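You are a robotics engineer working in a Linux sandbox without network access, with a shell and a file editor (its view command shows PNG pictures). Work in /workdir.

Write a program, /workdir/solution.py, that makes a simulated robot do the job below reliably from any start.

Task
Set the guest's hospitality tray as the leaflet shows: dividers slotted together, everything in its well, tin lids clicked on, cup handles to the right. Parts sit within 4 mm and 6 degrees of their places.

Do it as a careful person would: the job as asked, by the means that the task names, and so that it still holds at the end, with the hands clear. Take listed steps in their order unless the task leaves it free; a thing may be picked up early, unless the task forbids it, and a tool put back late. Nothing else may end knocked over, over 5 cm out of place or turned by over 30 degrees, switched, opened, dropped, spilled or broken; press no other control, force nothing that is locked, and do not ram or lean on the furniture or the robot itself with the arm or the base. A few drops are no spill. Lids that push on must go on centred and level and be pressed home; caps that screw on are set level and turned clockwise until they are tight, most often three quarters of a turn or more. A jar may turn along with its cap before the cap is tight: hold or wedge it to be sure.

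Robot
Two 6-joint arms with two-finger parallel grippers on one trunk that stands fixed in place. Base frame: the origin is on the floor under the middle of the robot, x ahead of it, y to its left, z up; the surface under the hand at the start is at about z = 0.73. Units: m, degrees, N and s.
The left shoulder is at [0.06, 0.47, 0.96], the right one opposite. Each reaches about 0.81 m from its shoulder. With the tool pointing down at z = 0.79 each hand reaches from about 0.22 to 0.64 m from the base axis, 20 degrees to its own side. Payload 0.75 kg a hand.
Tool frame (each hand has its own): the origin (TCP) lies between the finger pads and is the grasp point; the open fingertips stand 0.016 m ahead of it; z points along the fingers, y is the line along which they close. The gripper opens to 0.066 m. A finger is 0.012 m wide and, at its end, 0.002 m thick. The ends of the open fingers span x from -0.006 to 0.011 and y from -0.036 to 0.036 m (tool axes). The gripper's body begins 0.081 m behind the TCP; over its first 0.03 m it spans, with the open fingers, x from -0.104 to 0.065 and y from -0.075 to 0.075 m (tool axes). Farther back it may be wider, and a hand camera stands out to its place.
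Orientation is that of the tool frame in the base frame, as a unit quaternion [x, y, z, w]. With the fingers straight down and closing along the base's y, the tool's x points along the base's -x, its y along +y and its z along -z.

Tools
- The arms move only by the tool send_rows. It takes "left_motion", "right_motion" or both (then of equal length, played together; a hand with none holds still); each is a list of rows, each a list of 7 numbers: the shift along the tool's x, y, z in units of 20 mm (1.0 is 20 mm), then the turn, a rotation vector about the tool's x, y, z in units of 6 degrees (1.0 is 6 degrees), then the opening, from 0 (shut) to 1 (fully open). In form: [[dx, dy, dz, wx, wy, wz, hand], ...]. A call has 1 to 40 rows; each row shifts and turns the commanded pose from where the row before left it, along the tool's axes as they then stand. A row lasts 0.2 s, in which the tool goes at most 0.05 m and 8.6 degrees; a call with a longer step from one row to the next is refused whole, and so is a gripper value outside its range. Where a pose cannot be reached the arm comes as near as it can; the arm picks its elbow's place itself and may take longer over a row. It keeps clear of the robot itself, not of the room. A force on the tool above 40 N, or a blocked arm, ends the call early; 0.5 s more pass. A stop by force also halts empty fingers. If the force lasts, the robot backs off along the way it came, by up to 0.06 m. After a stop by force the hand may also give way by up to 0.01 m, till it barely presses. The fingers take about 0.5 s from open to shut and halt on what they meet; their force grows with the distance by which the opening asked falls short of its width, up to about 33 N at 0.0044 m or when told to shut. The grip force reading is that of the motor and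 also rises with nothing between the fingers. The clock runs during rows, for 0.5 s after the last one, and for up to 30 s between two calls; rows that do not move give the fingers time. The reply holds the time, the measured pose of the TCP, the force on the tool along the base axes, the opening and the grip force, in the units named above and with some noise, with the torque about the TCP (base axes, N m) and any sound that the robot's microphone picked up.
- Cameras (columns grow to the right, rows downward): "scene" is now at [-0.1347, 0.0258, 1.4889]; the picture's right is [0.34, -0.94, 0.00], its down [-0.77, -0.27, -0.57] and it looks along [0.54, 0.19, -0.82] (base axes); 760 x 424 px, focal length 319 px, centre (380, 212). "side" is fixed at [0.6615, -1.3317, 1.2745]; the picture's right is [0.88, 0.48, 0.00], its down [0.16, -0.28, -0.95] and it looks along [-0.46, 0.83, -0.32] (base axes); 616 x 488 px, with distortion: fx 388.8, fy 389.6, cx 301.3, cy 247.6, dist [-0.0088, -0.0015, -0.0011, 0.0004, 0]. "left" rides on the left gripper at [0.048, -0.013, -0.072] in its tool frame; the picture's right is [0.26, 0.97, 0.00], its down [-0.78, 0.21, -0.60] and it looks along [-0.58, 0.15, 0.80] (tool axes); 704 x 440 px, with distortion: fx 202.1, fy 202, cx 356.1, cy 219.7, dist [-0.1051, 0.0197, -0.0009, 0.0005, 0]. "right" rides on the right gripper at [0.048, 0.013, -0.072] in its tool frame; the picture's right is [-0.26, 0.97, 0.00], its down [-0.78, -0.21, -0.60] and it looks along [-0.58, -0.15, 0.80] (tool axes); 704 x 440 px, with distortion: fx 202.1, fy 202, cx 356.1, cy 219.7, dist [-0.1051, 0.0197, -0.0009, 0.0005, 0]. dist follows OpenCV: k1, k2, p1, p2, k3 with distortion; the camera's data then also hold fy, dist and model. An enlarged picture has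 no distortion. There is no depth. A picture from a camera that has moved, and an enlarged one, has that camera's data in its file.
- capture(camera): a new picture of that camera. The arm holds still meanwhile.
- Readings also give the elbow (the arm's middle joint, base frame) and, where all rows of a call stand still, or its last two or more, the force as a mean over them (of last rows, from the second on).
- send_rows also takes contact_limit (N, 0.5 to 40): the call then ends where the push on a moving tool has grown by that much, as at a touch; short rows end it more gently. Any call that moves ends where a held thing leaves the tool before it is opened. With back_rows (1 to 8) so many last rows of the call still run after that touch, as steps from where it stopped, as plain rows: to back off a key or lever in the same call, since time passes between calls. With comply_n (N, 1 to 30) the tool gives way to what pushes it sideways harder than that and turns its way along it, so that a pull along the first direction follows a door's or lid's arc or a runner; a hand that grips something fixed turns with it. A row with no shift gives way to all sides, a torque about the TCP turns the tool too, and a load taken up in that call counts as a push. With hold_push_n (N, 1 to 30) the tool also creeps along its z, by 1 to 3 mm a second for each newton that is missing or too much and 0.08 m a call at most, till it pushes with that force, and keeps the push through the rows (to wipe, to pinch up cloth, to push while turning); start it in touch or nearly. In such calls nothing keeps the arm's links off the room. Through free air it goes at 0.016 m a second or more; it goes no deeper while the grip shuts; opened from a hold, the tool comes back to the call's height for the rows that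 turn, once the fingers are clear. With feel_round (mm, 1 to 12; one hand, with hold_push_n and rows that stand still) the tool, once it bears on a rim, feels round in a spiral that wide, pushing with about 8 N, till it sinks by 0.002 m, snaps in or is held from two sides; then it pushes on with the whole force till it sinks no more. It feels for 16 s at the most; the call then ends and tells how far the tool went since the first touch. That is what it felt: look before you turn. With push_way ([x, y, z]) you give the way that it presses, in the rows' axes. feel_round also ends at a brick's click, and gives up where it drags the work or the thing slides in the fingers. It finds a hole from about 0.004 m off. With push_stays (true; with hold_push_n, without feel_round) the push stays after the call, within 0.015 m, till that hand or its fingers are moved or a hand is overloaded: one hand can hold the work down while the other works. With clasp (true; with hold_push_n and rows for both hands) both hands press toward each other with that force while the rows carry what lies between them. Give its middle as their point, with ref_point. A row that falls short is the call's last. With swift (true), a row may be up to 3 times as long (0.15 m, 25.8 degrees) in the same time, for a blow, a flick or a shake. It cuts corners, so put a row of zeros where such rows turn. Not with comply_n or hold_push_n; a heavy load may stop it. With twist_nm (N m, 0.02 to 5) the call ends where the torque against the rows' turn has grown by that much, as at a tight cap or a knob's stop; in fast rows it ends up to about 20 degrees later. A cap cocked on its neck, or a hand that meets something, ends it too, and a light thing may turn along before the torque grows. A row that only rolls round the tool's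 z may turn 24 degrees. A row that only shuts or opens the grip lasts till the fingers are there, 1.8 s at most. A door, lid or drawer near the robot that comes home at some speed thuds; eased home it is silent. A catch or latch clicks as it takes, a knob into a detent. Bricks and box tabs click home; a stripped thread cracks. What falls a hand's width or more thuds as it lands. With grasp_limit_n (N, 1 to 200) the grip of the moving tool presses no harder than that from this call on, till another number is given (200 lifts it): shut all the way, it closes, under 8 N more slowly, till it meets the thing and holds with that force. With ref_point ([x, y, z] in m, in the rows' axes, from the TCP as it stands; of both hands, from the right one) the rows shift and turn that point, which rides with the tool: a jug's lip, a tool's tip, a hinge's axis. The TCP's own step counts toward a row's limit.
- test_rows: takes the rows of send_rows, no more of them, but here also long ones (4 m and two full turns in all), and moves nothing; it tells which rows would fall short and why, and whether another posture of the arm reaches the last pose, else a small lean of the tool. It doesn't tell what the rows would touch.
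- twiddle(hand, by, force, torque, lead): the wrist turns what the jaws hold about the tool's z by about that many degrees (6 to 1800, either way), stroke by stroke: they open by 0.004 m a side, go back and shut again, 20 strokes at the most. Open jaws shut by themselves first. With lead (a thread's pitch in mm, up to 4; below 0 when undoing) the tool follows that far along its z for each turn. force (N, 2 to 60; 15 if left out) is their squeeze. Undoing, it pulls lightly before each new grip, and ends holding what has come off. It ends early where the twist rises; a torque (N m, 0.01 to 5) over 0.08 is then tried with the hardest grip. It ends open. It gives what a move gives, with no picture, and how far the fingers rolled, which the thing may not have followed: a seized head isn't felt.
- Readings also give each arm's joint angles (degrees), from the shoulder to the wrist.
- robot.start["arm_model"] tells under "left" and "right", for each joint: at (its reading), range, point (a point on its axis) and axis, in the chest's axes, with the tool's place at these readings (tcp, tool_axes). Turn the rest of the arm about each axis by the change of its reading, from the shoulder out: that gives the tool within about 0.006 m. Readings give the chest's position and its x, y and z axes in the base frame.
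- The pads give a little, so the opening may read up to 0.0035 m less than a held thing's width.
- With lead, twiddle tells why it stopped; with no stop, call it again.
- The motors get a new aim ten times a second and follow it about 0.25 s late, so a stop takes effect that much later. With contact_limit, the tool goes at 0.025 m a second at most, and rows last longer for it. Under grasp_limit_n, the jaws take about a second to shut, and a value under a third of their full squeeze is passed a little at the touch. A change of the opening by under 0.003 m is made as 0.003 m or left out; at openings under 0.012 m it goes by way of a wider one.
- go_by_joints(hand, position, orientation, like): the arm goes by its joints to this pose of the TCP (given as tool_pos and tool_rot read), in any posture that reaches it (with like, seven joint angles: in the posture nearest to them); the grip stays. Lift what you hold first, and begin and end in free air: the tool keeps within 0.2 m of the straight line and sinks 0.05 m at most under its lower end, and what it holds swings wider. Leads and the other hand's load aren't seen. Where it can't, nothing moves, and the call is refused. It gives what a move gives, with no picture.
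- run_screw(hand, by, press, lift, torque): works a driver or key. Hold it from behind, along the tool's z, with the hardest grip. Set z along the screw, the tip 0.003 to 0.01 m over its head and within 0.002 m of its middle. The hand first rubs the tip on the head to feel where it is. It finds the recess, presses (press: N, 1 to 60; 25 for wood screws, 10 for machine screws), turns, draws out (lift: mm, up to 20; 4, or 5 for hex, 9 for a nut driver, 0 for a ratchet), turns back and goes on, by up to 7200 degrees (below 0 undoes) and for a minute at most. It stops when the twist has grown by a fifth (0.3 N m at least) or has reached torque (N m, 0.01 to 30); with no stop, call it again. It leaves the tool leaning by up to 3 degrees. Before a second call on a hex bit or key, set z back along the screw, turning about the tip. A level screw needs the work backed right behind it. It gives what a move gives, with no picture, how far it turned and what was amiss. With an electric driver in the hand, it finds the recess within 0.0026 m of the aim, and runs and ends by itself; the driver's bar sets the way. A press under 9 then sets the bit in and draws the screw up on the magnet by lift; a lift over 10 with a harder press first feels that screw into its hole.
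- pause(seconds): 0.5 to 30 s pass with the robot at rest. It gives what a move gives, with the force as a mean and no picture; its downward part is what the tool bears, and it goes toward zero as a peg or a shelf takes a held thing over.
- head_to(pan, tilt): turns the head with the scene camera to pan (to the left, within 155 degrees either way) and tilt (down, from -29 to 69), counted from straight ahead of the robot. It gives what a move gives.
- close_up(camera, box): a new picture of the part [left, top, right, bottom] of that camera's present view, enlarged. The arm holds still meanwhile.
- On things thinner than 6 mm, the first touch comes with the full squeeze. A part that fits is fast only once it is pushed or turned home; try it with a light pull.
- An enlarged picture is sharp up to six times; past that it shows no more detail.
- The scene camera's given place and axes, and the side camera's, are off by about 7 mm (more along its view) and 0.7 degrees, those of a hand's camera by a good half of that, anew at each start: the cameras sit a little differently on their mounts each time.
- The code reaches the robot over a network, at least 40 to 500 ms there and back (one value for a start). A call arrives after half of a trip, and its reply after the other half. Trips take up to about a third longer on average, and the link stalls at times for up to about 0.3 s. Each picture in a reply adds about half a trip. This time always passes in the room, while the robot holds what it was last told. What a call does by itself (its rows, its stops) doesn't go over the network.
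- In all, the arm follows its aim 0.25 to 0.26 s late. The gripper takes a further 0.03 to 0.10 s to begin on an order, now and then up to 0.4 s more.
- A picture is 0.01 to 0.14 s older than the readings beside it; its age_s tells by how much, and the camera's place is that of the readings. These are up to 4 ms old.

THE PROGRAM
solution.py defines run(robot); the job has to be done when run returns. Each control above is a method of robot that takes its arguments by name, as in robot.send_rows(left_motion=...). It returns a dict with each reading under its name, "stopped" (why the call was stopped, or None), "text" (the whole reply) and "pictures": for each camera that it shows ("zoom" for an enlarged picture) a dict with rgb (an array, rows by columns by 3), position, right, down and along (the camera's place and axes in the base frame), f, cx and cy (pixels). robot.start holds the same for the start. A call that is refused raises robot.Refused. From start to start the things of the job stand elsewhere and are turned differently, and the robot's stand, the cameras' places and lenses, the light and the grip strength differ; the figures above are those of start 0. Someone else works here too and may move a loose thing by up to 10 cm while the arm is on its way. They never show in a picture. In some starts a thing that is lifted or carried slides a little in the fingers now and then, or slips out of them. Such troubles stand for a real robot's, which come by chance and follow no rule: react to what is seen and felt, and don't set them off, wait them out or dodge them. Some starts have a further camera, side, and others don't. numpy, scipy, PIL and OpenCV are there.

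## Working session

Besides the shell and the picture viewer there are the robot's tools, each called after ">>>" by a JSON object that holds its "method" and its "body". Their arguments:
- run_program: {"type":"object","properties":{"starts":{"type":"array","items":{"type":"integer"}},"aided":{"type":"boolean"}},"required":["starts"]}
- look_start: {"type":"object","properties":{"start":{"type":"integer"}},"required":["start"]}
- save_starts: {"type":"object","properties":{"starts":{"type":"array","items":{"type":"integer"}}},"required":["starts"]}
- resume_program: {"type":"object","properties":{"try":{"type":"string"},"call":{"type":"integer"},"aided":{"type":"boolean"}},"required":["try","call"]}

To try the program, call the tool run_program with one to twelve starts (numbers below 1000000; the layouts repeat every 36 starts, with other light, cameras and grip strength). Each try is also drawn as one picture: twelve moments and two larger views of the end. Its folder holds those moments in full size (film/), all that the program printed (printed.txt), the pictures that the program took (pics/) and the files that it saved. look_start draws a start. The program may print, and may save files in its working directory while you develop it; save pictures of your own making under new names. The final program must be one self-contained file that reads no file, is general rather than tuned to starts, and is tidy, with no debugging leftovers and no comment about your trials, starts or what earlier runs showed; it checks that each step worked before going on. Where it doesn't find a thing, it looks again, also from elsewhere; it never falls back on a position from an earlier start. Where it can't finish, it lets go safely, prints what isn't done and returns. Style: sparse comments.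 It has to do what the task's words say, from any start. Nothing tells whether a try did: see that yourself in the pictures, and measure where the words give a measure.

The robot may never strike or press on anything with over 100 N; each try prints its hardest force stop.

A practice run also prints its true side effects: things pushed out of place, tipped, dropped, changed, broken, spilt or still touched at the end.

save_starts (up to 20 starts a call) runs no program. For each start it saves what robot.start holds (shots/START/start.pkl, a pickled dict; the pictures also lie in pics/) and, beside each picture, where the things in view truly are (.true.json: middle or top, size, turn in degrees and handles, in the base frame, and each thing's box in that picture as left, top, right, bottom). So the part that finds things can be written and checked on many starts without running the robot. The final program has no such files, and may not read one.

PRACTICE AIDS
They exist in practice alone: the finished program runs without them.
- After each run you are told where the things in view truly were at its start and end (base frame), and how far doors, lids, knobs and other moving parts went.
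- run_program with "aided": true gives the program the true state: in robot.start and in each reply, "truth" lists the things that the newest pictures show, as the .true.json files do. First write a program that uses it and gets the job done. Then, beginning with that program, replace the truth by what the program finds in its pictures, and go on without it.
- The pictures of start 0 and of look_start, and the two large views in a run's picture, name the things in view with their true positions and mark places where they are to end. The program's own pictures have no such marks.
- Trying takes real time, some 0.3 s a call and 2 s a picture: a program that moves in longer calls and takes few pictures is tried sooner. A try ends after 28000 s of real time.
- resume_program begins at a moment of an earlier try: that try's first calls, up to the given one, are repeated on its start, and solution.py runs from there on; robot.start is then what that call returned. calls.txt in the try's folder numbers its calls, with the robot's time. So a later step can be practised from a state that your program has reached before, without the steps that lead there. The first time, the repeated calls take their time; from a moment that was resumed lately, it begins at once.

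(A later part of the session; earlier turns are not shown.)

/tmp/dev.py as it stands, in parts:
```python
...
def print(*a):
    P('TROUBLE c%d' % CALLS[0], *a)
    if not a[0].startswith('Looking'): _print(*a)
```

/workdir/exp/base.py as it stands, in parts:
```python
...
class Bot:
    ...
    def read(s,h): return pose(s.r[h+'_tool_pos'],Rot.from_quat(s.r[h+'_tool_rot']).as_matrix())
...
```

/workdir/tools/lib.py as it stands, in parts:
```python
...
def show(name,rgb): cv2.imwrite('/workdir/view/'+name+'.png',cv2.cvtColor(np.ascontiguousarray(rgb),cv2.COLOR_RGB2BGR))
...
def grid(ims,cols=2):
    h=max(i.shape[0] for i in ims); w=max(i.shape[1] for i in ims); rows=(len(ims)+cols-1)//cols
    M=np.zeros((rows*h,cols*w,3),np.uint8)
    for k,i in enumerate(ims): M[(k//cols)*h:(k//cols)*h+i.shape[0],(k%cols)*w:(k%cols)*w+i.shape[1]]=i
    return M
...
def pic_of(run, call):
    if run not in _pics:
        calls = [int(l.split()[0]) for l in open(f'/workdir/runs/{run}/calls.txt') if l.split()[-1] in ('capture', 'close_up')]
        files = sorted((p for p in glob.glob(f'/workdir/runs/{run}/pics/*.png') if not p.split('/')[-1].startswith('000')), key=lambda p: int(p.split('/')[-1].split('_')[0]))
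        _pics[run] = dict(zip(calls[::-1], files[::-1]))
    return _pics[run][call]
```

```bash
cd /workdir && cat src/50_find.py src/70_world.py
```

```text
AREA = np.array([(0.2, -0.66), (0.84, 0.72)])


def tint(rgb):
    """Colour without brightness: red against green, and both against blue."""
    rgb = np.asarray(rgb, np.float32)
    r, g, b = np.moveaxis(rgb, -1, 0)
    return np.stack([r - g, (r + g) / 2 - b], -1) / (rgb.max(-1)[..., None] + 10)


class Overhead:
    """A picture redrawn as from above; it is true for what lies at height z."""

    def __init__(self, view, z, cell, area=AREA):
        self.origin, self.cell = area[0], cell
        X, Y = np.meshgrid(*(np.arange(a, b, cell) for a, b in area.T), indexing="ij")
        P = apply(inv(view.T), np.stack([X, Y, 0 * X + z], -1))
        uv = view.pixels(P)
        self.seen = view.clear(uv) & (P[..., 2] > 0.02)
        blur = max(0.3, 0.35 * cell * view.f[0] / (view.T[2, 3] - z) * 0.7)
        self.rgb = cv2.remap(cv2.GaussianBlur(view.rgb, (0, 0), blur), uv.astype(np.float32), None, cv2.INTER_LINEAR, borderMode=cv2.BORDER_REPLICATE)

    def grain(self):
        """The edges' directions, as two layers: the cosine and the sine of twice their angle."""
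        x = np.sqrt(self.rgb.astype(np.float32) + 6) * 16
        x = cv2.GaussianBlur(cv2.transform(x, np.array([[0.33, 0.4, 0.27], [0.9, -0.9, 0], [0.4, 0.4, -0.8]], np.float32)), (0, 0), 0.7)
        gx, gy = (cv2.Scharr(x, cv2.CV_32F, *d, scale=1 / 32) for d in ((0, 1), (1, 0)))
        xx, xy, yy = ((a * b).sum(-1) for a, b in ((gx, gx), (gx, gy), (gy, gy)))
        scale = self.seen / (xx + yy + 12)
        return [((yy - xx) * scale).astype(np.float32), (-2 * xy * scale).astype(np.float32)]

    def response(self, layer, P, weights):
        n = int(np.abs(P[:, :2]).max() / self.cell) + 2
        kernel = np.zeros((2 * n + 1,) * 2, np.float32)
        np.add.at(kernel, tuple(np.rint(P[:, :2] / self.cell).astype(int).T + n), weights)
        return cv2.filter2D(layer, -1, kernel, borderType=cv2.BORDER_CONSTANT)

    def edge_response(self, grain, P, t):
        a = 2 * np.arctan2(t[:, 1], t[:, 0])
        return self.response(grain[0], P, np.cos(a) / len(a)) + self.response(grain[1], P, np.sin(a) / len(a))

    def peaks(self, score, yaws, count, apart, least):
        """The best places (x, y, yaw) of score(yaw), a map like this one."""
        best, way = np.full(self.seen.shape, -9, np.float32), np.zeros(self.seen.shape)
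        for yaw in yaws:
            s = score(yaw)
            way[s > best] = yaw
            best = np.maximum(best, s)
        found = []
        while len(found) < count and best.max() > least:
            i, j = np.unravel_index(best.argmax(), best.shape)
            found.append((*(self.origin + np.array([i, j]) * self.cell), way[i, j]))
            cv2.circle(best, (int(j), int(i)), int(apart / self.cell), -9, -1)
        return found


def patch(x0, x1, y0, y1, weight):
    """Rows of x, y and weight that fill a rectangle given in mm."""
    P = np.array([(x, y) for x in np.arange(x0, x1, 1.9) for y in np.arange(y0, y1, 1.9)]) * MM
    return np.c_[P, np.full(len(P), weight / len(P))]


def stencil_peaks(top, layer, stencil, yaws, count):
    layer = (layer * top.seen).astype(np.float32)
    return top.peaks(lambda yaw: top.response(layer, stencil[:, :2] @ turn_z(yaw)[:2, :2].T, stencil[:, 2]), yaws, count, 0.03, 0.2)


def masked(view, C, shape, T, others, margin=0.012):
    """A sight of the part of a picture around a shape, with what the other things hide of it blanked out."""
    seen = apply(inv(C) @ T, shape.skin)
    far = max(np.median(seen[:, 2]), 0.05)
    part = view.part(seen[seen[:, 2] > min(0.01, seen[:, 2].max() - 1e-6)], 10 + margin * view.f[0] / far)
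    mask = part.blind.copy()
    for other_shape, other in others:
        for hull in other_shape.hulls:
            P = apply(inv(C) @ other, hull)
            part.cover(mask, P, 1.5 + 0.0012 * view.f[0] / max(np.median(P[:, 2]), 0.05))
    return part, C, mask


def in_front(things, thing, eye):
    """The things that may hide this one from the eye."""
    def far(t):
        return norm(t.middle[:2] - eye[:2])

    def before(t):
        if thing.kind.name == "tray":
            return True
        if t.kind.name == "tray":
            return not overlap(thing, t) and behind_box(apply(inv(t.T) @ thing.T, thing.shape.skin), apply(inv(t.T), eye), *t.shape.skin[[0, -1]]).any()
        for a, b, sign in ((t, thing, 1), (thing, t, -1)):
            if isinstance(a.shape, Divider) and not isinstance(b.shape, Divider):
                return sign * np.prod(apply(inv(a.T), [eye, b.middle])[:, 1]) < 0
        if norm(t.middle[:2] - thing.middle[:2]) < 0.015:
            return t.middle[2] > thing.middle[2]
        return far(t) < far(thing) or isinstance(t.shape, Divider)

    return [(t.shape, t.T) for t in things if t is not thing and before(t)]


def colour_error(thing, view, C, mask):
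    """How far the colour that a thing shows is from that of its kind."""
    eye = apply(inv(thing.T), C[:3, 3]) / MM
    P = ring(*thing.kind.ring, 2.0)[0]
    uv = view.pixels(apply(inv(C) @ thing.T, P[~thing.shape.hides(P, eye)] * MM))
    u, v = np.rint(uv[view.clear(uv, mask)]).astype(int).T
    if len(u) < 4:
        return 1.0
    rgb = view.rgb[v, u]
    dull = thing.kind.colour == WHITE and np.median(rgb) < 0.9 * np.median(view.rgb)
    return float(np.percentile(np.linalg.norm(tint(rgb) - thing.kind.colour, axis=1), 40)) + dull


def face_handle(cup, view, C, mask):
    """Turns a cup to where the picture shows its handle, and tells how well it shows."""
    def support(yaw):
        T = inv(C) @ cup.T @ flat(0, 0, 0, yaw)
        P, t = cup.shape.handle(inv(T)[:3, 3] / MM, 1.5)
        uv, ahead = (view.pixels(apply(T, Q * MM)) for Q in (P, P + 0.1 * t))
        ok = view.clear(uv, mask)
        if not ok.any():
            return 0.0
        offset, weight = view.edges(uv[ok], unit(ahead - uv)[ok, ::-1] * (-1, 1), 2)
        return (weight * np.exp(-offset ** 2 / 2)).sum() / (ok.sum() + 25)

    best, yaw = max((support(yaw), yaw) for yaw in np.arange(360) * DEG)
    cup.T = cup.T @ flat(0, 0, 0, yaw)
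    return best


def find_tray(view, things):
    """The tray's best fit anywhere in a picture."""
    top = Overhead(view, TABLE + RIM * MM, 3 * MM)
    grain = [cv2.GaussianBlur(layer, (0, 0), 1.0) for layer in top.grain()]
    rim = [(x * (OUTER[0] - 3), y * (OUTER[1] - 3), 0) for x, y in ((-1, -1), (1, -1), (1, 1), (-1, 1))]
    P, t = joined([line(rim[i - 1], rim[i], 2) for i in range(4)])
    shape, fits = KINDS["tray"].shape, []
    for x, y, yaw in top.peaks(lambda a: top.edge_response(grain, P @ turn_z(a).T * MM, t @ turn_z(a).T), np.arange(0, 180, 2) * DEG, 4, 0.025, 0.1):
        sight = masked(view, view.T, shape, flat(x, y, TABLE, yaw), [], 0.03)
        for T in (flat(x, y, TABLE, yaw), flat(x, y, TABLE, yaw + np.pi)):
            mask = masked(view, view.T, shape, T, [(t.shape, T @ t.seat) for t in things if t.seat is not None], 0.03)[2]
            fits.append(locate(shape, T, spread(np.array([7, 7, 8]), np.array([0.7, 0.7, 1.5])), [(sight[0], view.T, mask if mask.shape == sight[2].shape else None)]))
        if any(fit.good(0.7) for fit in fits):
            break
    return max(fits, key=lambda fit: fit.match, default=None)


def find_leaflet(view):
    """The leaflet's pose, if the picture shows it."""
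    top, sheet = Overhead(view, TABLE, 4 * MM, AREA + ((0, 0), (0.06, 0))), Sheet()
    light = cv2.morphologyEx(top.rgb.min(-1), cv2.MORPH_CLOSE, np.ones((3, 3), np.uint8))
    ground, paper = np.percentile(light[top.seen], (50, 96))
    half = sheet.half / MM
    stencil = np.vstack([patch(1, 20, -half, half, 1), patch(-20, -1, -half, half, -1)] +
                        [patch(0, 70, s * (half + d) - 7, s * (half + d) + 7, w) for s in (-1, 1) for d, w in ((-7, 0.3), (14, -0.3))])
    fits = []
    for x, y, yaw in stencil_peaks(top, np.clip((light - ground) / max(paper - ground, 1), 0, 1), stencil, np.arange(-30, 31, 1.5) * DEG, 3):
        T = flat(x, y, TABLE, yaw) @ pose(R=rot((0, sheet.lean, 0)))
        fits.append(locate(sheet, T, spread(np.array([8, 8, 1]), np.array([0.2, 2, 1.5])), [masked(view, view.T, sheet, T, [], 0.03)]))
    best = max(fits, key=lambda fit: fit.match, default=None)
    return best.T if best and best.good(0.45) else None


def find_divider(kind, view, things):
    """A divider that stands in its holder; which way round it stands is only a guess."""
    rest = copy.copy(view)
    rest.blind = view.blind.copy()
    for thing in things:
        rest.cover(rest.blind, apply(inv(view.T) @ thing.T, thing.shape.skin))
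    top = Overhead(rest, TABLE + 0.036, 2 * MM)
    wood = np.exp(-(np.linalg.norm(tint(top.rgb) - WOOD, axis=-1) / 0.22) ** 4)
    half = kind.shape.radius / MM
    stencil = np.vstack([patch(-half, half, -2, 2, 1)] + [patch(-half, half, s * 48 - 4, s * 48 + 4, -0.4) for s in (-1, 1)] +
                        [patch(s * (half + d) - 10, s * (half + d) + 10, -3, 3, w) for s in (-1, 1) for d, w in ((-10, 0.2), (14, -0.4))])
    shape, best = Divider(2 * half, kind.shape.slot, kind.shape.slot_up, HOLDERS[kind.name]), None
    for x, y, yaw in stencil_peaks(top, wood, stencil, np.arange(-45, 135, 2) * DEG, 4):
        for turn in (0, np.pi):
            thing = Thing(kind, flat(x, y, TABLE + 0.004, yaw + turn), spread(np.array([8, 8, 0.7]), np.array([0.3, 0.3, 1.5])), shape)
            fit = locate(shape, thing.T, thing.cov, [masked(view, view.T, shape, thing.T, in_front(things, thing, view.T[:3, 3]), 0.025)])
            if fit.good(0.55, 120) and (best is None or fit.match > best[0]):
                best = fit.match, Thing(kind, fit.T, spread(np.array([2, 2, 1]), np.array([1, 0.3, 0.5])), shape)


def find_round(view, wanted, things, area=AREA, least=0.6):
    """Finds the wanted kinds of round things where they stand upright on the table, beside the things already known."""
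    wanted, things, found, trials = list(wanted), list(things), [], []
    eye, cov = view.T[:3, 3], spread(np.array([2.5, 2.5, 0.7]), np.array([0.3, 0.3, 1]))
    for shape in dict.fromkeys(kind.shape for kind in wanted):
        top = Overhead(view, TABLE + shape.crown[0][1] * MM, 1.3 * MM, area)
        P, t = joined([ring(r, 0, 1.0)[:2] for r, _ in shape.crown])
        grain = [cv2.GaussianBlur(layer, (0, 0), 0.6) for layer in top.grain()]
        for x, y, _ in top.peaks(lambda yaw: top.edge_response(grain, P * MM, t), [0], 14, 0.012, 0.15):
            trials += [Thing(kind, flat(x, y, TABLE), cov) for kind in dict.fromkeys(wanted) if kind.shape is shape]

    def rated(trial):
        sight = masked(view, view.T, trial.shape, trial.T, in_front(things, trial, eye))
        error = colour_error(trial, *sight)
        if error > 0.5:
            return 0.0
        body = BODIES.get(trial.shape, trial.shape)
        fit = refine(body, trial.T, trial.T, cov, [sight], (4, 3, 2))
        trial.T, trial.sight = fit.T, sight
        return fit.match * min(1, fit.count / 30) - 1.5 * max(0, colour_error(trial, *sight) - 0.2)

    def free(trial):
        return not any(overlap(trial, other) for other in things)

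    for _ in range(2):
        scores = [(rated(trial), i) for i, trial in enumerate(trials) if trial.kind in wanted and free(trial)]
        for score, i in sorted(scores, reverse=True):
            trial = trials[i]
            if score > least and trial.kind in wanted and free(trial) and (not found or rated(trial) > least):
                if trial.shape is CUP:
                    face_handle(trial, *trial.sight)
                trial.cov, trial.sight = spread(np.array([1.5, 1.5, 0.7]), np.array([0.3, 0.3, 8])), None
                wanted.remove(trial.kind)
                things.append(trial)
                found.append(trial)
    return found


def overlap(thing, other):
    """Whether a round thing would stand where another thing is."""
    x, y, _ = np.abs(apply(inv(other.T), thing.middle)) / MM
    r = thing.shape.radius / MM - 3
    if other.kind.name == "tray":
        return x < OUTER[0] + r and y < OUTER[1] + r
    if isinstance(other.shape, Divider):
        return x < other.shape.radius / MM + r and y < r
    return np.hypot(x, y) < other.shape.radius / MM + r


class Slot:
    """A place in the tray, or on the part in another slot. `depth` is how far its part goes down once it enters."""

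    def __init__(self, name, x, y, z, depth, yaw=0.0, base=None):
        self.kind, self.seat, self.depth = KINDS[name], flat(x * MM, y * MM, z * MM, yaw), depth * MM
        self.base, self.thing, self.on_tray, self.tries = base, None, z > 1, 0
        self.needs_press = bool(base) and self.kind.shape is LID
        # A tin's lid that is home shows no lower edge.
        self.hides = self.on_tray * (2.5 if self.needs_press else FOAM - FLOOR if name in HOLDERS else depth) * MM

    def holds(self, T):
        """Whether a part at T, in the tray's frame, sits here."""
        miss = gap(T, self.seat)
        return norm(miss[:2]) < 3.2 * MM and miss[2] < 2.6 * MM and tilt_of(T) < 4 * DEG and (self.kind.round or abs(miss[5]) < 4 * DEG)


def leaflet_order():
    slots = [Slot("long divider", 0, CROSSING[1], FLOOR, POSTS - FLOOR), Slot("short divider", CROSSING[0], 0, FLOOR, 34, 90 * DEG)]
    for name in ("strong capsule", "mild capsule"):
        slots += [Slot(name, x, y, FOAM, BLOCK[1][2] - FOAM) for x, y, _ in WELLS[name]]

    def wells(*names):
        return [Slot(name, x, y, FLOOR, FOAM - FLOOR) for name in names for x, y, _ in WELLS[name]]

    def on(base, name, z, depth):
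        return Slot(name, *base.seat[:2, 3] / MM, FLOOR + z, depth, base=base)

    green, red, bowl = jars = wells("green tin", "red tin", "sugar bowl")
    lids = [on(green, "green lid", 50.5, 9.5), on(red, "red lid", 50.5, 9.5), on(bowl, "sugar lid", 39.4, 6.3)]
    saucers = wells("saucer")
    return slots + wells("milk") + jars + lids + saucers + [on(saucer, "cup", 7.7, 4) for saucer in saucers] + wells("bottle")


def turned(cov, R):
    return block_diag(R, R) @ cov @ block_diag(R, R).T


class World:
    """What is known of the things, and the looking that keeps it true."""

    def __init__(self, link):
        self.link, self.slots = link, leaflet_order()
        self.things, self.fixtures, self.tray, self.head, self.ground = [], {}, None, None, None

    def obstacles(self, *without):
        held = [arm.held for arm in self.link.arms]
        return Obstacles([t for t in self.things if t not in without and t not in held], self.fixtures.values())

    def goal(self, slot):
        T = self.tray.T @ slot.seat
        if slot.base:
            T[:2, 3] = apply(slot.base.thing.T, slot.seat[:3, 3] - slot.base.seat[:3, 3])[:2]
        return T

    def forget(self, thing):
        self.things.remove(thing)
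        for slot in self.slots:
            if slot.thing is thing:
                slot.thing = None

    def spare(self, kind):
        """The things of a kind that are not yet in their slots."""
        return [t for t in self.things if t.kind is kind and all(slot.thing is not t for slot in self.slots)]

    def follow_tray(self):
        for thing in self.things:
            if thing.seat is not None:
                thing.T = self.tray.T @ thing.seat

    def sights(self, thing, views, C, cov):
        margin = min(0.05, 0.004 + 3 * np.sqrt(np.diag(cov)[:3].max()) + 2 * thing.shape.size * np.sqrt(np.diag(cov)[3:5].max()))
        others = in_front(self.things, thing, C[:3, 3])
        return [masked(view, C, thing.shape, thing.T, others, margin) for view in views]

    def observe(self, arm, thing, views, least=0.5):
        """Fits a standing thing in a hand's pictures; what differs from the forecast corrects both the thing and the arm."""
        H = -carry(thing.T[:3, 3] - arm.pose[:3, 3]) @ arm.sensitivity()
        S = H @ arm.P @ H.T + thing.cov
        fit = locate(thing.shape.sunk_to(thing.hidden), thing.T, S, self.sights(thing, views, arm.pose @ arm.mount, S))
        if not fit.good(least):
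            return False
        seen, share = gap(fit.T, thing.T), thing.cov @ np.linalg.inv(S)
        arm.learn(H, S, fit, seen)
        thing.T = nudge(thing.T, share @ seen)
        thing.cov = thing.cov - share @ (S - fit.cov) @ share.T + spread(np.array([0.1, 0.1, 0.05]), np.array([0.01, 0.01, 0.02]))
        if thing.seat is not None:
            thing.seat = inv(self.tray.T) @ thing.T
        self.follow_tray()
        if arm.held:
            arm.held.T = arm.pose @ arm.hold
        return True

    def observe_widely(self, arm, thing, views, least=0.5):
        if self.observe(arm, thing, views, least):
            return True
        cov, thing.cov = thing.cov, thing.cov + spread(np.array([6, 6, 0.5]), np.array([0.3, 0.3, 2]))
        if self.observe(arm, thing, views, least + 0.1):
            return True
        thing.cov = cov
        return False

    def observe_hold(self, arm, views):
        """Measures how the held thing sits in the fingers, where it may have slid or pivoted."""
        thing, T = arm.held, arm.pose
        thing.T = T @ arm.hold
        about_pads = carry(arm.hold[:3, 3] - PAD)
        for shift, turn, least in (((0.5, 0.15, 0.5), (0.3, 1, 0.2), 0.62), ((4, 0.6, 4), (2, 10, 2), 0.5)):
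            cov = turned(arm.hold_cov + about_pads @ spread(np.array(shift), np.array(turn)) @ about_pads.T, T[:3, :3])
            fit = locate(thing.shape.sunk_to(thing.hidden), thing.T, cov, self.sights(thing, views, T @ arm.mount, cov))
            if fit.good(least):
                thing.T, arm.hold, arm.hold_cov = fit.T, inv(T) @ fit.T, turned(fit.cov, T[:3, :3].T)
                return True
        return False

    def observe_from_head(self, arm):
        """Measures the held thing against the tray with the head's camera, which sees the end that is far from the hand."""
        thing, T = arm.held, arm.pose
        view = self.overview(self.link.panorama(apply(self.tray.T, self.tray.shape.skin)))
        tray = self.check(view, self.tray, 2, 0.5, True)
        C, cov = self.tray.T @ inv(tray.T) @ view.T, turned(arm.hold_cov, T[:3, :3]) + spread(0.15, 0.02)
        fit = locate(thing.shape.sunk_to(thing.hidden), thing.T, cov, self.sights(thing, [view], C, cov))
        if tray.good(0.6, 150) and fit.good(0.6, 60):
            thing.T, arm.hold, arm.hold_cov = fit.T, inv(T) @ fit.T, turned(fit.cov, T[:3, :3].T)

    def overview(self, view):
        """A picture of the head's camera, with the arms marked as blind."""
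        view.T = view.told if self.head is None else self.head
        for arm in self.link.arms:
            for hull in arm_hulls(arm):
                view.cover(view.blind, apply(inv(view.T), hull))
        return view

    def loose(self):
        held = [arm.held for arm in self.link.arms]
        return [t for t in self.things if t is not self.tray and t.seat is None and t not in held]

    def check(self, view, thing, shift, turn=1, wide=False):
        """Fits a thing near where it is thought to be."""
        sight = masked(view, view.T, thing.shape, thing.T, in_front(self.things, thing, view.T[:3, 3]))
        shape, cov = thing.shape.sunk_to(thing.hidden), spread(np.array([shift, shift, shift / 2]), np.array([0.3, 0.3, turn]))
        return locate(shape, thing.T, cov, [sight]) if wide else refine(shape, thing.T, thing.T, cov, [sight], (3, 2))

    def hidden_from(self, view, thing):
        """Whether a picture shows too little of a thing's place to tell if it is there."""
        return self.behind_leaflet(view, thing) or self.check(view, thing, 2).shown < 0.15 * view.f[0] * thing.shape.size

    def behind_leaflet(self, view, thing):
        return any(behind_box(apply(inv(T) @ thing.T, thing.shape.skin), apply(inv(T), view.T[:3, 3]), lo - 0.01, hi + 0.01).any()
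                   for name, (T, lo, hi) in self.fixtures.items() if name == "leaflet")

    def glance(self, arm):
        """A loose thing that, as the head or a hand sees, no longer stands where it was."""
        def gone(fit):
            return fit.shown >= 18 and fit.match < 0.42

        scene = View(self.link.call("capture", camera="scene")["pictures"]["scene"])
        doubtful = [thing for thing in self.loose() if thing.kind.ring]
        for view, closer in ((self.overview(scene), lambda P: self.overview(self.link.panorama(P))), (arm.picture(), arm.enlarged)):
            for thing in [thing for thing in doubtful if not self.behind_leaflet(view, thing)]:
                fit = self.check(view, thing, 2)
                if gone(fit):
                    fit = self.check(closer(apply(thing.T, thing.shape.skin)), thing, 3, 8, True)
                    if gone(fit):
                        return thing
                if fit.good(0.55, 12):
                    doubtful.remove(thing)

    def survey(self):
        """Finds the tray and the loose things with the head's camera. The arms have to be out of the way."""
        (x0, y0), (x1, y1) = AREA
        view = self.overview(self.link.panorama(np.array([(x, y, z) for y in (y0, y1) for x, z in ((x0 + 0.03, TABLE), (x1, TABLE + 0.15))])))
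        fit = find_tray(view, self.things)
        if fit is None or not fit.good(0.5, 300):
            raise Trouble("the tray is not to be seen")
        if self.head is None:
            # The tray lies level on the table, which tells how the camera truly sits.
            level = pose(view.T[:3, 3], flat(0, 0, 0, yaw_of(fit.T))[:3, :3] @ fit.T[:3, :3].T) @ pose(-view.T[:3, 3])
            level = raised(level, TABLE - (level @ fit.T)[2, 3])
            self.head = view.T = level @ view.T
            fit.T = level @ fit.T
            self.tray = Thing(KINDS["tray"], fit.T, None)
        self.tray.T, self.tray.cov = flat(*fit.T[:2, 3], TABLE, yaw_of(fit.T)), spread(np.array([0.4, 0.4, 0.1]), np.array([0.03, 0.03, 0.08]))
        loose = self.loose()
        self.things = [self.tray] + [t for t in self.things if t is not self.tray and t not in loose]
        self.follow_tray()
        for slot in self.slots:
            if slot.thing and not any(top.base is slot and top.thing for top in self.slots):
                fit = self.check(view, slot.thing, 1.5, 6)
                moved = gap(fit.T, slot.thing.T)
                if fit.shown >= 40 and not (fit.good(0.42) and norm(moved[:3]) < 3 * MM and (slot.kind.round or abs(moved[5]) < 4 * DEG)):
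                    slot.thing = None
        if "leaflet" not in self.fixtures:
            T = find_leaflet(view)
            if T is not None:
                T = flat(*T[:2, 3], TABLE, yaw_of(T)) @ pose(R=rot((0, 24 * DEG, 0)))
                self.fixtures["leaflet"] = T, np.array([0, -Sheet.half, 0]), np.array([0.12, Sheet.half, Sheet.height])
        self.find(view, AREA)
        self.find_seated(view)
        for thing in loose:
            if thing.kind in self.missing() and self.hidden_from(view, thing):
                self.things.append(thing)
        if self.ground is None:
            self.take_stock()

    def find(self, view, area):
        """Adds the missing things that a picture shows."""
        self.things += find_round(view, [kind for kind in self.missing() if kind.ring], self.things, area)
        for kind in self.missing():
            divider = kind.name in HOLDERS and find_divider(kind, view, self.things)
            if divider:
                self.things.append(divider)
                x, y, z = np.array(HOLDERS[kind.name]) * MM
                self.fixtures.setdefault(kind.name, (divider.T, np.array([-x / 2, -y / 2, -0.004]), np.array([x / 2, y / 2, z - 0.003])))

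    def find_seated(self, view):
        """Adds the missing things that a picture shows in their slots, or under a thing that it shows there."""
        borne = []
        for slot in self.slots[::-1]:
            thing = Thing(slot.kind, self.tray.T @ slot.seat, spread(1.5, np.array([0.5, 0.5, 2])))
            thing.seat, thing.hidden = slot.seat, slot.hides
            if slot.kind in self.missing() and not any(t.kind is slot.kind and norm(t.middle - thing.middle) < 0.02 for t in self.things):
                if slot in borne or self.check(view, thing, 1.5, 6).good(0.65, 40):
                    self.things.append(thing)
                    borne.append(slot.base)

    def take_stock(self):
        """Notes where the table is sure to be, and that of two like wells the one farther from its parts is filled first."""
        points = np.vstack([apply(self.tray.T, self.tray.shape.skin), *(t.middle for t in self.things)])
        self.ground = cv2.convexHull(points[:, :2].astype(np.float32))
        for i, (a, b) in enumerate(zip(self.slots, self.slots[1:])):
            parts = [t.middle for t in self.things if t.kind is a.kind is b.kind]
            if parts:
                self.slots[i:i + 2] = sorted((a, b), key=lambda slot: -norm((self.tray.T @ slot.seat)[:3, 3] - np.mean(parts, 0)))

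    def missing(self):
        kinds = [slot.kind for slot in self.slots]
        for thing in self.things:
            if thing.kind in kinds:
                kinds.remove(thing.kind)
        return kinds
```

```bash
cd /workdir && cat src/60_plan.py; cat tools/lib.py tools/sub.py tools/fits.py tools/out.sh
```

```text
PAD = np.array([2.5, 0, 8]) * MM
NEAR_RIM = np.array([-53.3, 0, 18]) * MM
TILTS = np.array([(14, 9), (20, 9), (26, 9), (32, 9), (39, 9), (46, 9), (32, 15), (39, 15), (46, 15), (46, 21)]) * DEG


def gripper_points(opening):
    """Spheres (x, y, z, radius) that outline the hand in the tool's frame."""
    half, balls = opening / 2 / MM, []
    levels, backs, fronts, thicks = (-73, -53, -27, -8, 16.7), (-22, -28, -18, -11, -2), (19, 27, 17, 13, 8), (29, 29, 21, 12, 2.4)
    for z in (16.7, 11, 4, -4, -13, -22, -32, -43, -53, -66):
        back, front, thick = (np.interp(z, levels, v) for v in (backs, fronts, thicks))
        xs, ys = (np.linspace(a, b, int((b - a) / (6 if z > -25 else 14)) + 2) for a, b in ((back, front), (half, half + thick)))
        balls += [(x, s * y, z, 0) for x in xs for y in ys for s in (-1, 1) if x in xs[[0, -1]] or y in ys[[0, -1]]]
    balls += [(x, y, z, 6) for x in (-17, -1, 15) for y in np.linspace(-71, 71, 11) for z in (-77, -95) if x != -1 or abs(y) > 70]
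    casing = (14, -98), (14, -122), (-26, -98), (-26, -122), (-52, -124), (-76, -122), (-84, -114), (-100, -109), (-102, -119), (52, -81)
    balls += [(x, y, z, 16) for x, z in casing for y in (-12, 12)] + [(0, 0, z, 37) for z in (-150, -175, -200)]
    return np.array(balls) * MM


class Obstacles:
    """What the arm must keep off: upright cylinders and boxes."""

    def __init__(self, things, fixtures):
        self.cylinders = []
        self.boxes = [(np.eye(4), np.array([-1, -2, 0]), np.array([2, 2, TABLE - 0.005])),
                      (np.eye(4), np.array([-1, -0.62, 0]), np.array([0.185, 0.62, 0.835]))] + list(fixtures)
        for thing in things:
            if thing.kind.name == "tray":
                (ox, oy), (ix, iy) = OUTER, INNER
                parts = [((-ox, -oy, 0), (ox, oy, FOAM - 5)), BLOCK]
                for s in (-1, 1):
                    parts += [((s * ix, -oy, 0), (s * ox, oy, POSTS)), ((-ox, s * iy, 0), (ox, s * oy, RIM))]
                self.boxes += [(thing.T, *np.sort(np.array(part) * MM, axis=0)) for part in parts]
            elif isinstance(thing.shape, Divider) or tilt_of(thing.T) > 8 * DEG:
                self.boxes.append((thing.T, thing.shape.skin.min(0), thing.shape.skin.max(0)))
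            else:
                self.cylinders += [(*apply(thing.T, (x, 0, top)), r) for x, r, top in thing.shape.tiers if r > 0]

    def distance(self, P):
        P = P.astype(np.float32)
        low, high = P.reshape(-1, 3).min(0) - 0.08, P.reshape(-1, 3).max(0) + 0.08
        best = np.full(P.shape[:-1], 0.08, np.float32)
        for x, y, top, r in self.cylinders:
            if low[0] - r < x < high[0] + r and low[1] - r < y < high[1] + r and top > low[2]:
                side, above = np.hypot(P[..., 0] - x, P[..., 1] - y) - r, P[..., 2] - top
                best = np.minimum(best, np.hypot(np.maximum(side, 0), np.maximum(above, 0)) + np.minimum(np.maximum(side, above), 0))
        for T, lo, hi in self.boxes:
            box = apply(T, corners(lo, hi))
            if (box.min(0) < high).all() and (box.max(0) > low).all():
                d = np.abs((P - apply(T, (lo + hi) / 2).astype(np.float32)) @ T[:3, :3].astype(np.float32)) - ((hi - lo) / 2).astype(np.float32)
                best = np.minimum(best, np.linalg.norm(np.maximum(d, 0), axis=-1) + np.minimum(d.max(-1), 0))
        return best

    def clearance(self, arm, q, opening, load=None):
        """How far the hand, its load (points in the tool's frame) and the forearm keep off, for each set of angles."""
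        balls = gripper_points(opening)
        if load is not None:
            balls = np.vstack([balls, np.c_[load, np.zeros(len(load))]])
        T = arm.truly(q)
        elbow, wrist, _ = arm.chain.links(q)
        wrist_now = T[:, :3, 3] - arm.chain.hand * T[:, :3, 2]
        fore = wrist_now[:, None] + (elbow - wrist)[:, None] * np.linspace(0.1, 0.9, 8)[:, None]
        P = np.concatenate([balls[:, :3] @ np.swapaxes(T[:, :3, :3], 1, 2) + T[:, None, :3, 3], fore], 1)
        return (self.distance(P) - np.r_[balls[:, 3], np.full(8, 0.035)]).min(1)


def arm_hulls(arm):
    """Sets of points whose hulls together hold the arm."""
    elbow, _, _ = arm.chain.links(arm.q)
    T, ball = arm.pose, unit(np.vstack([corners((-1, -1, -1), (1, 1, 1)), np.eye(3), -np.eye(3)]))
    joints = [arm.chain.base + 0.075 * ball, elbow + 0.07 * ball, apply(T, (0, 0, -arm.chain.hand)) + 0.06 * ball]
    hand = gripper_points(arm.width)
    hand = apply(T, (hand[:, None, :3] + (hand[:, None, 3:] + 0.012) * ball).reshape(-1, 3))
    return [np.vstack(pair) for pair in zip(joints, joints[1:] + [hand])]


def lifted(T, dz):
    T = np.array(T)
    T[..., 2, 3] += dz
    return T


class Grasps:
    """The ways to hold a kind of thing: the tool's pose in the thing's frame as it is taken and once it is held."""

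    def __init__(self, kind):
        rows = []
        if isinstance(kind.shape, Divider):
            reach = kind.shape.radius - 0.011
            for x in np.linspace(-reach, reach, 17):
                for yaw, lean in np.array([(a, b) for a in (0, 180) for b in range(-10, 46, 8)]) * DEG:
                    keep = self.at((x, 0, kind.grip_height), hand_down(yaw, lean))
                    for tilt in np.array([0, 3, -3, 6, -6, 10, -10]) * DEG:
                        take = self.at((x, 0, kind.grip_height), rot((tilt, 0, 0)) @ keep[:3, :3])
                        rows.append((take, keep, (x / 0.1) ** 2 + (lean / 0.55) ** 2 + abs(tilt) / DEG * 1.5))
        elif kind.shape is SAUCER:
            # One finger goes under the rim; once it is pinched, the saucer turns till its dish lies flat between the pads.
            for side, pitch in ((a, b * DEG) for a in (1, -1) for b in (36, 40, 44, 48, 52)):
                level = np.array([[0, 0, 1], [side, 0, 0], [0, side, 0]])
                take, keep = (pose(NEAR_RIM, rot((0, a, 0)) @ level) @ pose((-0.003, side * y, -0.0062)) for a, y in ((pitch, 0.006), (19 * DEG, 0.001)))
                rows.append((take, keep, ((pitch - 38 * DEG) / (8 * DEG)) ** 2))
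        else:
            yaws = [0] if kind.round else [a + b for a in range(-50, 51, 10) for b in (0, 180)]
            for yaw, lean in np.array([(a, b) for a in yaws for b in range(0, 56, 6)]) * DEG:
                keep = self.at((0, 0, kind.grip_height), hand_down(yaw, lean))
                rows.append((keep, keep, (lean / 0.45) ** 2 + np.sin(yaw) ** 2))
        self.take, self.keep, self.cost = (np.array(column) for column in zip(*rows))

    @staticmethod
    def at(point, R):
        return pose(np.array(point) - R @ PAD, R)


def turns(kind):
    """The turns about its own axis that leave a kind of thing the same."""
    return np.array([flat(0, 0, 0, a * DEG) for a in (range(0, 360, 10) if kind.round else [0])])


def laying(hold, tilts, well):
    """The hand's poses, in a slot's frame, as it lands a tilted saucer on its far side (that of x), lowers the near rim on
    the open lower finger while it pushes the foot to the far wall of the well, and draws back."""
    def saucer(tilt, far):
        R = rot((0, tilt, 0))
        P = np.insert(SAUCER.profile, 1, 0, 1) @ R.T * MM
        return pose((far - P[-1, 0], 0, max(-P[0, 2], well - P[1:, 2].min())), R)

    land = saucer(tilts[0], 0.054) @ inv(hold)
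    R, contact = land[:3, :3], apply(hold, NEAR_RIM)
    contact[1] = -np.sign(R[2, 1]) * 0.007
    steps = np.linspace((tilts[0], 0.053), (tilts[1], 0.0575), int((tilts[0] - tilts[1]) / (6 * DEG)) + 2)[1:]
    path = [pose(apply(saucer(*step), NEAR_RIM) - R @ contact, R) for step in steps]
    return np.array([land, *path, *(pose((-back, 0, 0)) @ path[-1] for back in (0.005, 0.01, 0.016))])


def rate(arm, T, obstacles, opening, rise, least=1.5 * MM):
    """The cost of working at these poses: infinite out of reach or too near something, and rising towards that.

    A hand that already holds its thing makes do with less room than a plan may count on."""
    shape, T = T.shape[:-2], T.reshape(-1, 4, 4)
    q, ease = arm.joints(T), arm.held is not None
    least -= ease * 2 * MM
    room = np.minimum(arm.room(q), arm.room(arm.joints(lifted(T, rise))) + 1 * DEG) + ease * 1.2 * DEG
    cost = np.full(len(T), np.inf)
    ok = np.flatnonzero(room > 0)
    if len(ok):
        clear = np.concatenate([obstacles.clearance(arm, q[part], opening) for part in np.array_split(ok, len(ok) // 150 + 1)])
        cost[ok] = np.where(clear > least, 6 * np.exp(-(clear - least) / 0.003) + 3 * np.exp(-room[ok] / (2.5 * DEG)), np.inf)
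        cost[ok] += 0.15 * (q[ok, 5] - arm.chain.roll) ** 2 + 0.8 * q[ok, 3] ** 2
    return cost.reshape(shape)


def stride(arm, path, step):
    """A path of joint angles cut into rows of at most this length."""
    T = arm.chain.links(path)[2]
    turn = np.arccos(np.clip((np.einsum("nij,nij->n", T[1:, :3, :3], T[:-1, :3, :3]) - 1) / 2, -1, 1))
    length = np.r_[0, np.cumsum(np.maximum(np.linalg.norm(np.diff(T[:, :3, 3], axis=0), axis=1) / step, turn / (7 * DEG)) + 1e-9)]
    at = np.linspace(0, length[-1], int(length[-1]) + 2)[1:]
    return np.stack([np.interp(at, length, column) for column in path.T], -1)


def route(arm, T, obstacles, load, floor=0.0, margin=16 * MM):
    """The lowest free way to a pose: up, across (at the height `floor` or above) and down, as rows of joint angles."""
    start, best = arm.pose, (-np.inf, None)
    opening = max(arm.width, arm.opening * SPAN)
    for rise, pull in sorted(((a, b) for a in (0, 25, 50, 80, 120, 170, 230) for b in (0, 15, 35, 60)), key=lambda c: c[0] + 3 * c[1]):
        level = max(min(start[2, 3], T[2, 3]), floor) + rise * MM
        up, down = (arm.within_reach(lifted([A] * 12, np.linspace(0, max(level - A[2, 3], 0), 12))) for A in (start, T))
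        up[0], down[0] = arm.q, arm.joints(T)
        s = np.linspace(0, 1, 30)[:, None]
        across = up[-1] + (down[-1] - up[-1]) * s + np.sin(np.pi * s) * np.array([0, -0.55, 1, 0, -0.45, 0]) * pull * DEG
        path = np.vstack([up, across, down[::-1]])
        clear = obstacles.clearance(arm, path, opening, load)
        P = arm.truly(path)[:, :3, 3]
        ends = [min(clear[i], margin) - 1.5 * MM + 0.15 * np.linalg.norm((P - P[i])[:, :2], axis=1) for i in (0, -1)]
        slack = (clear - np.minimum(margin, np.minimum(*ends))).min() + min(0, arm.room(across[1:-1]).min() + 2 * DEG)
        if slack > best[0]:
            best = slack, (up, across, down[::-1])
        if slack >= 0:
            break
    if best[0] < -0.6 * margin:
        raise Stuck(f"the {arm.name} arm has no free way")
    legs = [stride(arm, leg, step) for leg, step in zip(best[1], (0.02, 0.035, 0.02)) if np.abs(leg[-1] - leg[0]).max() > 0.01 * DEG]
    return np.vstack([np.vstack([leg, leg[-1]]) for leg in legs])[:-1] if legs else best[1][2][-1:]
import glob, json, pickle, sys
for f in sorted(glob.glob('/workdir/src/*.py')):
    exec(compile(open(f).read(), f, 'exec'), globals())
np.set_printoptions(precision=4, suppress=True, linewidth=200)
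def loadpic(path):
    p=json.load(open(path.replace('.png','.json')))
    p['rgb']=cv2.cvtColor(cv2.imread(path),cv2.COLOR_BGR2RGB)
    return p
def load(path): return View(loadpic(path))
def show(name,rgb): cv2.imwrite('/workdir/view/'+name+'.png',cv2.cvtColor(np.ascontiguousarray(rgb),cv2.COLOR_RGB2BGR))
def overlay(view,items,k=1.5,gamma=0.7,crop=None):
    im=cv2.resize((255*(view.rgb/255.)**gamma).astype(np.uint8),None,fx=k,fy=k,interpolation=cv2.INTER_CUBIC)
    for shape,T,C,mask in items:
        uv,n,J=sample(shape,T,view,C,mask,step_for(shape,T,view,C,3))
        if not len(uv): continue
        o,w=view.edges(uv,n,2)
        for p,a,b in zip(uv,o,w):
            cv2.circle(im,tuple(np.rint(((p+0.5)*k-0.5)*16).astype(int)),10,(0,255,0) if b>0 and abs(a)<1 else (255,0,0),-1,cv2.LINE_AA,4)
    if crop: im=im[int(crop[1]*k):int(crop[3]*k),int(crop[0]*k):int(crop[2]*k)]
    return im
def grid(ims,cols=2):
    h=max(i.shape[0] for i in ims); w=max(i.shape[1] for i in ims); rows=(len(ims)+cols-1)//cols
    M=np.zeros((rows*h,cols*w,3),np.uint8)
    for k,i in enumerate(ims): M[(k//cols)*h:(k//cols)*h+i.shape[0],(k%cols)*w:(k%cols)*w+i.shape[1]]=i
    return M
def mmdeg(d): return np.r_[d[:3]/MM,d[3:]/DEG].round(2)
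def pano(s):
    return View(pickle.load(open(sorted(glob.glob(f'/workdir/runs/*_start{s}/pano.pkl'))[-1],'rb')))
class FakeRobot:
    Refused = RuntimeError
    def __init__(self, s): self.start = pickle.load(open(f'/workdir/shots/{s % 36}/start.pkl', 'rb'))
def offline(s, done=0):
    job = Job(FakeRobot(s)); w = job.world
    d = pickle.load(open(sorted(glob.glob(f'/workdir/runs/*_start{s}/world.pkl'))[-1], 'rb'))
    w.things = [Thing(KINDS[n], T, spread(1, 1)) for n, T in d['things']]; w.tray = w.things[0]; w.fixtures = d['fixtures']
    for slot in w.slots[:done]: seat(w, slot)
    return job
def seat(w, slot, t=None):
    t = t or [t for t in w.things if t.kind is slot.kind and t.seat is None][0]
    t.seat, slot.thing = slot.seat, t; w.follow_tray()
def surveyed(): return sorted({int(p.split('_start')[1].split('/')[0]) for p in glob.glob('/workdir/runs/*/world.pkl')})
def restore(run, n=''):
    s = int(run.split('start')[1]); job = Job(FakeRobot(s)); w = job.world
    d = pickle.load(open(f'/workdir/runs/{run}/world{n}.pkl', 'rb'))
    w.things = [Thing(KINDS[k], T, spread(1, 1)) for k, T in d['things']]; w.tray = w.things[0]; w.fixtures = d['fixtures']; w.head = d['head']
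    for t, seat_ in zip(w.things, d.get('seats', [])):
        t.seat = seat_
        for slot in w.slots:
            if seat_ is not None and slot.kind is t.kind and slot.holds(seat_, 1.5): slot.thing = t
    return job
_pics = {}
def pic_of(run, call):
    if run not in _pics:
        calls = [int(l.split()[0]) for l in open(f'/workdir/runs/{run}/calls.txt') if l.split()[-1] in ('capture', 'close_up')]
        files = sorted((p for p in glob.glob(f'/workdir/runs/{run}/pics/*.png') if not p.split('/')[-1].startswith('000')), key=lambda p: int(p.split('/')[-1].split('_')[0]))
        _pics[run] = dict(zip(calls[::-1], files[::-1]))
    return _pics[run][call]
def sub(path, a, b, n=1):
    s=open(path).read()
    assert s.count(a)>=1, (path, a)
    assert n!=1 or s.count(a)==1, (path, a, s.count(a))
    open(path,'w').write(s.replace(a,b))
def cut(path, a, b, new):
    s=open(path).read()
    assert s.count(a)==1, (path, a, s.count(a))
    i=s.index(a); j=s.index(b,i) if b else len(s)
    open(path,'w').write(s[:i]+new+s[j:])
G,V,S,K,A,F,PL,W,J=['src/%s.py'%n for n in ('10_geom','20_view','30_shapes','35_kinds','40_arm','50_find','60_plan','70_world','80_job')]
import sys,cv2,glob,numpy as np
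d=sorted(glob.glob('/workdir/runs/*_start%s'%sys.argv[1]))[-1] if sys.argv[1].isdigit() else '/workdir/runs/'+sys.argv[1]
ims=[cv2.imread(f'{d}/fit{n}.jpg') for n in sys.argv[2:]]
rows=[[]]
for i in ims:
    if sum(j.shape[1] for j in rows[-1])+i.shape[1]>1500 and rows[-1]: rows.append([])
    rows[-1].append(i)
R=[np.hstack([np.pad(i,((0,max(j.shape[0] for j in r)-i.shape[0]),(0,0),(0,0))) for i in r]) for r in rows]
w=max(r.shape[1] for r in R)
cv2.imwrite('/workdir/view/a.png',np.vstack([np.pad(r,((0,0),(0,w-r.shape[1]),(0,0))) for r in R]))
#!/bin/bash
# out.sh START | RUN_startN : prints a log
d=$(ls -d /workdir/runs/*_start$1 2>/dev/null | tail -1); [ -z "$d" ] && d=/workdir/runs/$1
cat $d/out.txt | sed 's/  */ /g; s/\[ /[/g; s/ \]/]/g' | cut -c1-200
```

```bash
cd /workdir && ls exp/ | head -50; ls -t exp | head -5; tools/out.sh 036_start44 | awk '/PUT c.* green lid/,/PUT c.* sugar lid/' | grep -v "fit\|straight" | head -60
```

```text
base.py
body.py
body2.py
bowl.py
cal2.py
cal3.py
calib.py
col.py
cupviews.py
divcal.py
divreach.py
e7.py
e8.py
e9.py
field.pkl
field.py
field2.py
fingcal.py
handle.py
jump.py
lash.py
leads.py
mask.py
noway.py
objcal.py
plan.py
present.py
reach.py
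rep.py
rep2.py
resurvey.py
shapes0.py
sreach.py
steps.py
steps2.py
stiff.py
t1.py
t2.py
tfind.py
traycal.py
handle.py
cupviews.py
plan.py
noway.py
body2.py
PUT c745 green lid [-13. 59.25 58.05]
 travel c747 right [483.22 26. 831.09] err [-0.42 0.11 0.44 -0.08 0.04 0.21]
 look_down c749 True thing-goal [-0.7 -0.73 23.36] tilt 0.1 w 47.7
 lower c751 err [-0.43 0.33 -0.82 -0.01 0.09 0.24]
 look_down c753 True thing-goal [-0.49 0.48 12.8] tilt 0.2 w 47.7
 lower c758 err [-1.27 -0.77 -0.2 -0.27 0.52 0.3]
 push c767 5 at [483.97 27.55 788.24] F [0.2 1.6 11.3]
 sink c767 err [-0.65 -0.08 0.46 -0.43 0.16 0.77] F [0.2 1.6 11.3]
 look_down c770 True thing-goal [-0.42 -0.33 1.12] tilt 0.9 w 47.7
 push c771 9 at [483.21 27.04 786.42] F [11.4 13.1 14.3]
 sink c780 err [-0.77 -0.07 -2.41 -0.1 -0.12 -0.09] F [-11.8 -13.9 2.5]
 grip c782 w 53.8 f 0.2
 PLACED c787 green lid [-0.42 0.42 0.1 170.5] tilt 0.6 t 748
PICK c787 red lid right [375.26 -372.94 730.] grasp [0.6 -0.5 19.84] lean 12 q [23. 34. 118. -24. 25. 87.]
 travel c789 right [375.87 -373.46 780.86] err [-0.05 -0.33 0.32 -0.12 -0. -0.12]
 lower c799 err [-0.72 0.29 0.02 -0.28 -0.12 -0.12]
 grip c801 w 47.4 f 18.5
 HELD [-0.3 0.07 0.59 -0.1 0.39 0.02] w 47.4
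PUT c805 red lid [48. 59.25 58.05]
 travel c807 right [488.73 -33.81 831.62] err [-0.74 0.48 0.6 0.18 0.13 0.28]
 look_down c809 False thing-goal [-0.88 0.19 23.79] tilt 0.2 w 47.4
 lower c813 err [0.34 -0.15 0.2 -0.01 -0.03 -0.01]
 look_down c815 True thing-goal [0.47 1.05 14.84] tilt 0.1 w 47.4
 lower c824 err [0.72 -0.16 1.69 -0.37 0.23 -0.42]
 push c833 5 at [488.73 -33.76 787.23] F [8.5 9.6 11.9]
 sink c834 err [0.22 0.75 -0.45 -0.59 0.34 0.75] F [-11.7 -11.5 3.4]
 look_down c837 True thing-goal [0.1 0.21 0.53] tilt 0.5 w 47.4
 push c838 9 at [488.02 -34.57 786.27] F [7.9 8.2 13.2]
 push c847 5 at [486.02 -35.96 785.74] F [-1.9 -3.6 6.3]
 sink c847 err [-2.33 -2.07 -2.9 -0.42 0.61 0.06] F [-1.9 -3.6 6.3]
 grip c849 w 54.4 f 0.2
 PLACED c854 red lid [1.42 -1.51 0.63 170.92] tilt 0.6 t 810
PICK c854 sugar lid left [494.94 494.34 730.01] grasp [1.75 3.03 30.62] lean 42 q [17. 67. 58. -29. 90. 142.]
 travel c856 right [260.1 -700. 1030.1] err [1.26 0.15 1.91 -0.34 -0.27 0.29]
 travel c858 left [496.71 497.38 815.94] err [-0.62 0.77 -0.96 0.29 0.24 0.02]
 travel c861 left [496.71 497.38 793.37] err [0.95 0.04 -0.01 0.17 -0.31 -0.17]
 lower c869 err [0.27 -0.11 -0.25 0.35 -0.48 0.38]
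 grip c871 w 13.4 f 23.7
 HELD [0.77 0.13 1.53 -0.07 -0.43 0.06] w 13.4
PUT c875 sugar lid [128. 59.25 46.95]
```

```bash
cd /workdir && cat > exp/seampics.py <<'E'
exec(open('tools/lib.py').read())
import re
ims=[]
for run in sorted(glob.glob('runs/036_start*')):
    r=run.split('/')[1]
    L=open(run+'/out.txt').read().split('\n')
    for i,l in enumerate(L):
        m=re.match(r'\s*push c(\d+) 9 ',l)
        if m:
            c=int(m.group(1))
            try:
                a,b=(cv2.imread(pic_of(r,k))[...,::-1] for k in (c-1,c+2))
            except KeyError as e:
                print(r,c,e); continue
            im=np.hstack([cv2.resize(x,None,fx=0.5,fy=0.5,interpolation=cv2.INTER_AREA) for x in (a,b)])
            im=(255*(im/255.)**0.7).astype(np.uint8)
            cv2.putText(im,f'{r} {c}',(5,15),0,0.5,(255,255,0))
            ims.append(im)
print(len(ims)); show('a',grid(ims[:10],2))
E
python exp/seampics.py
```

```text
16
```

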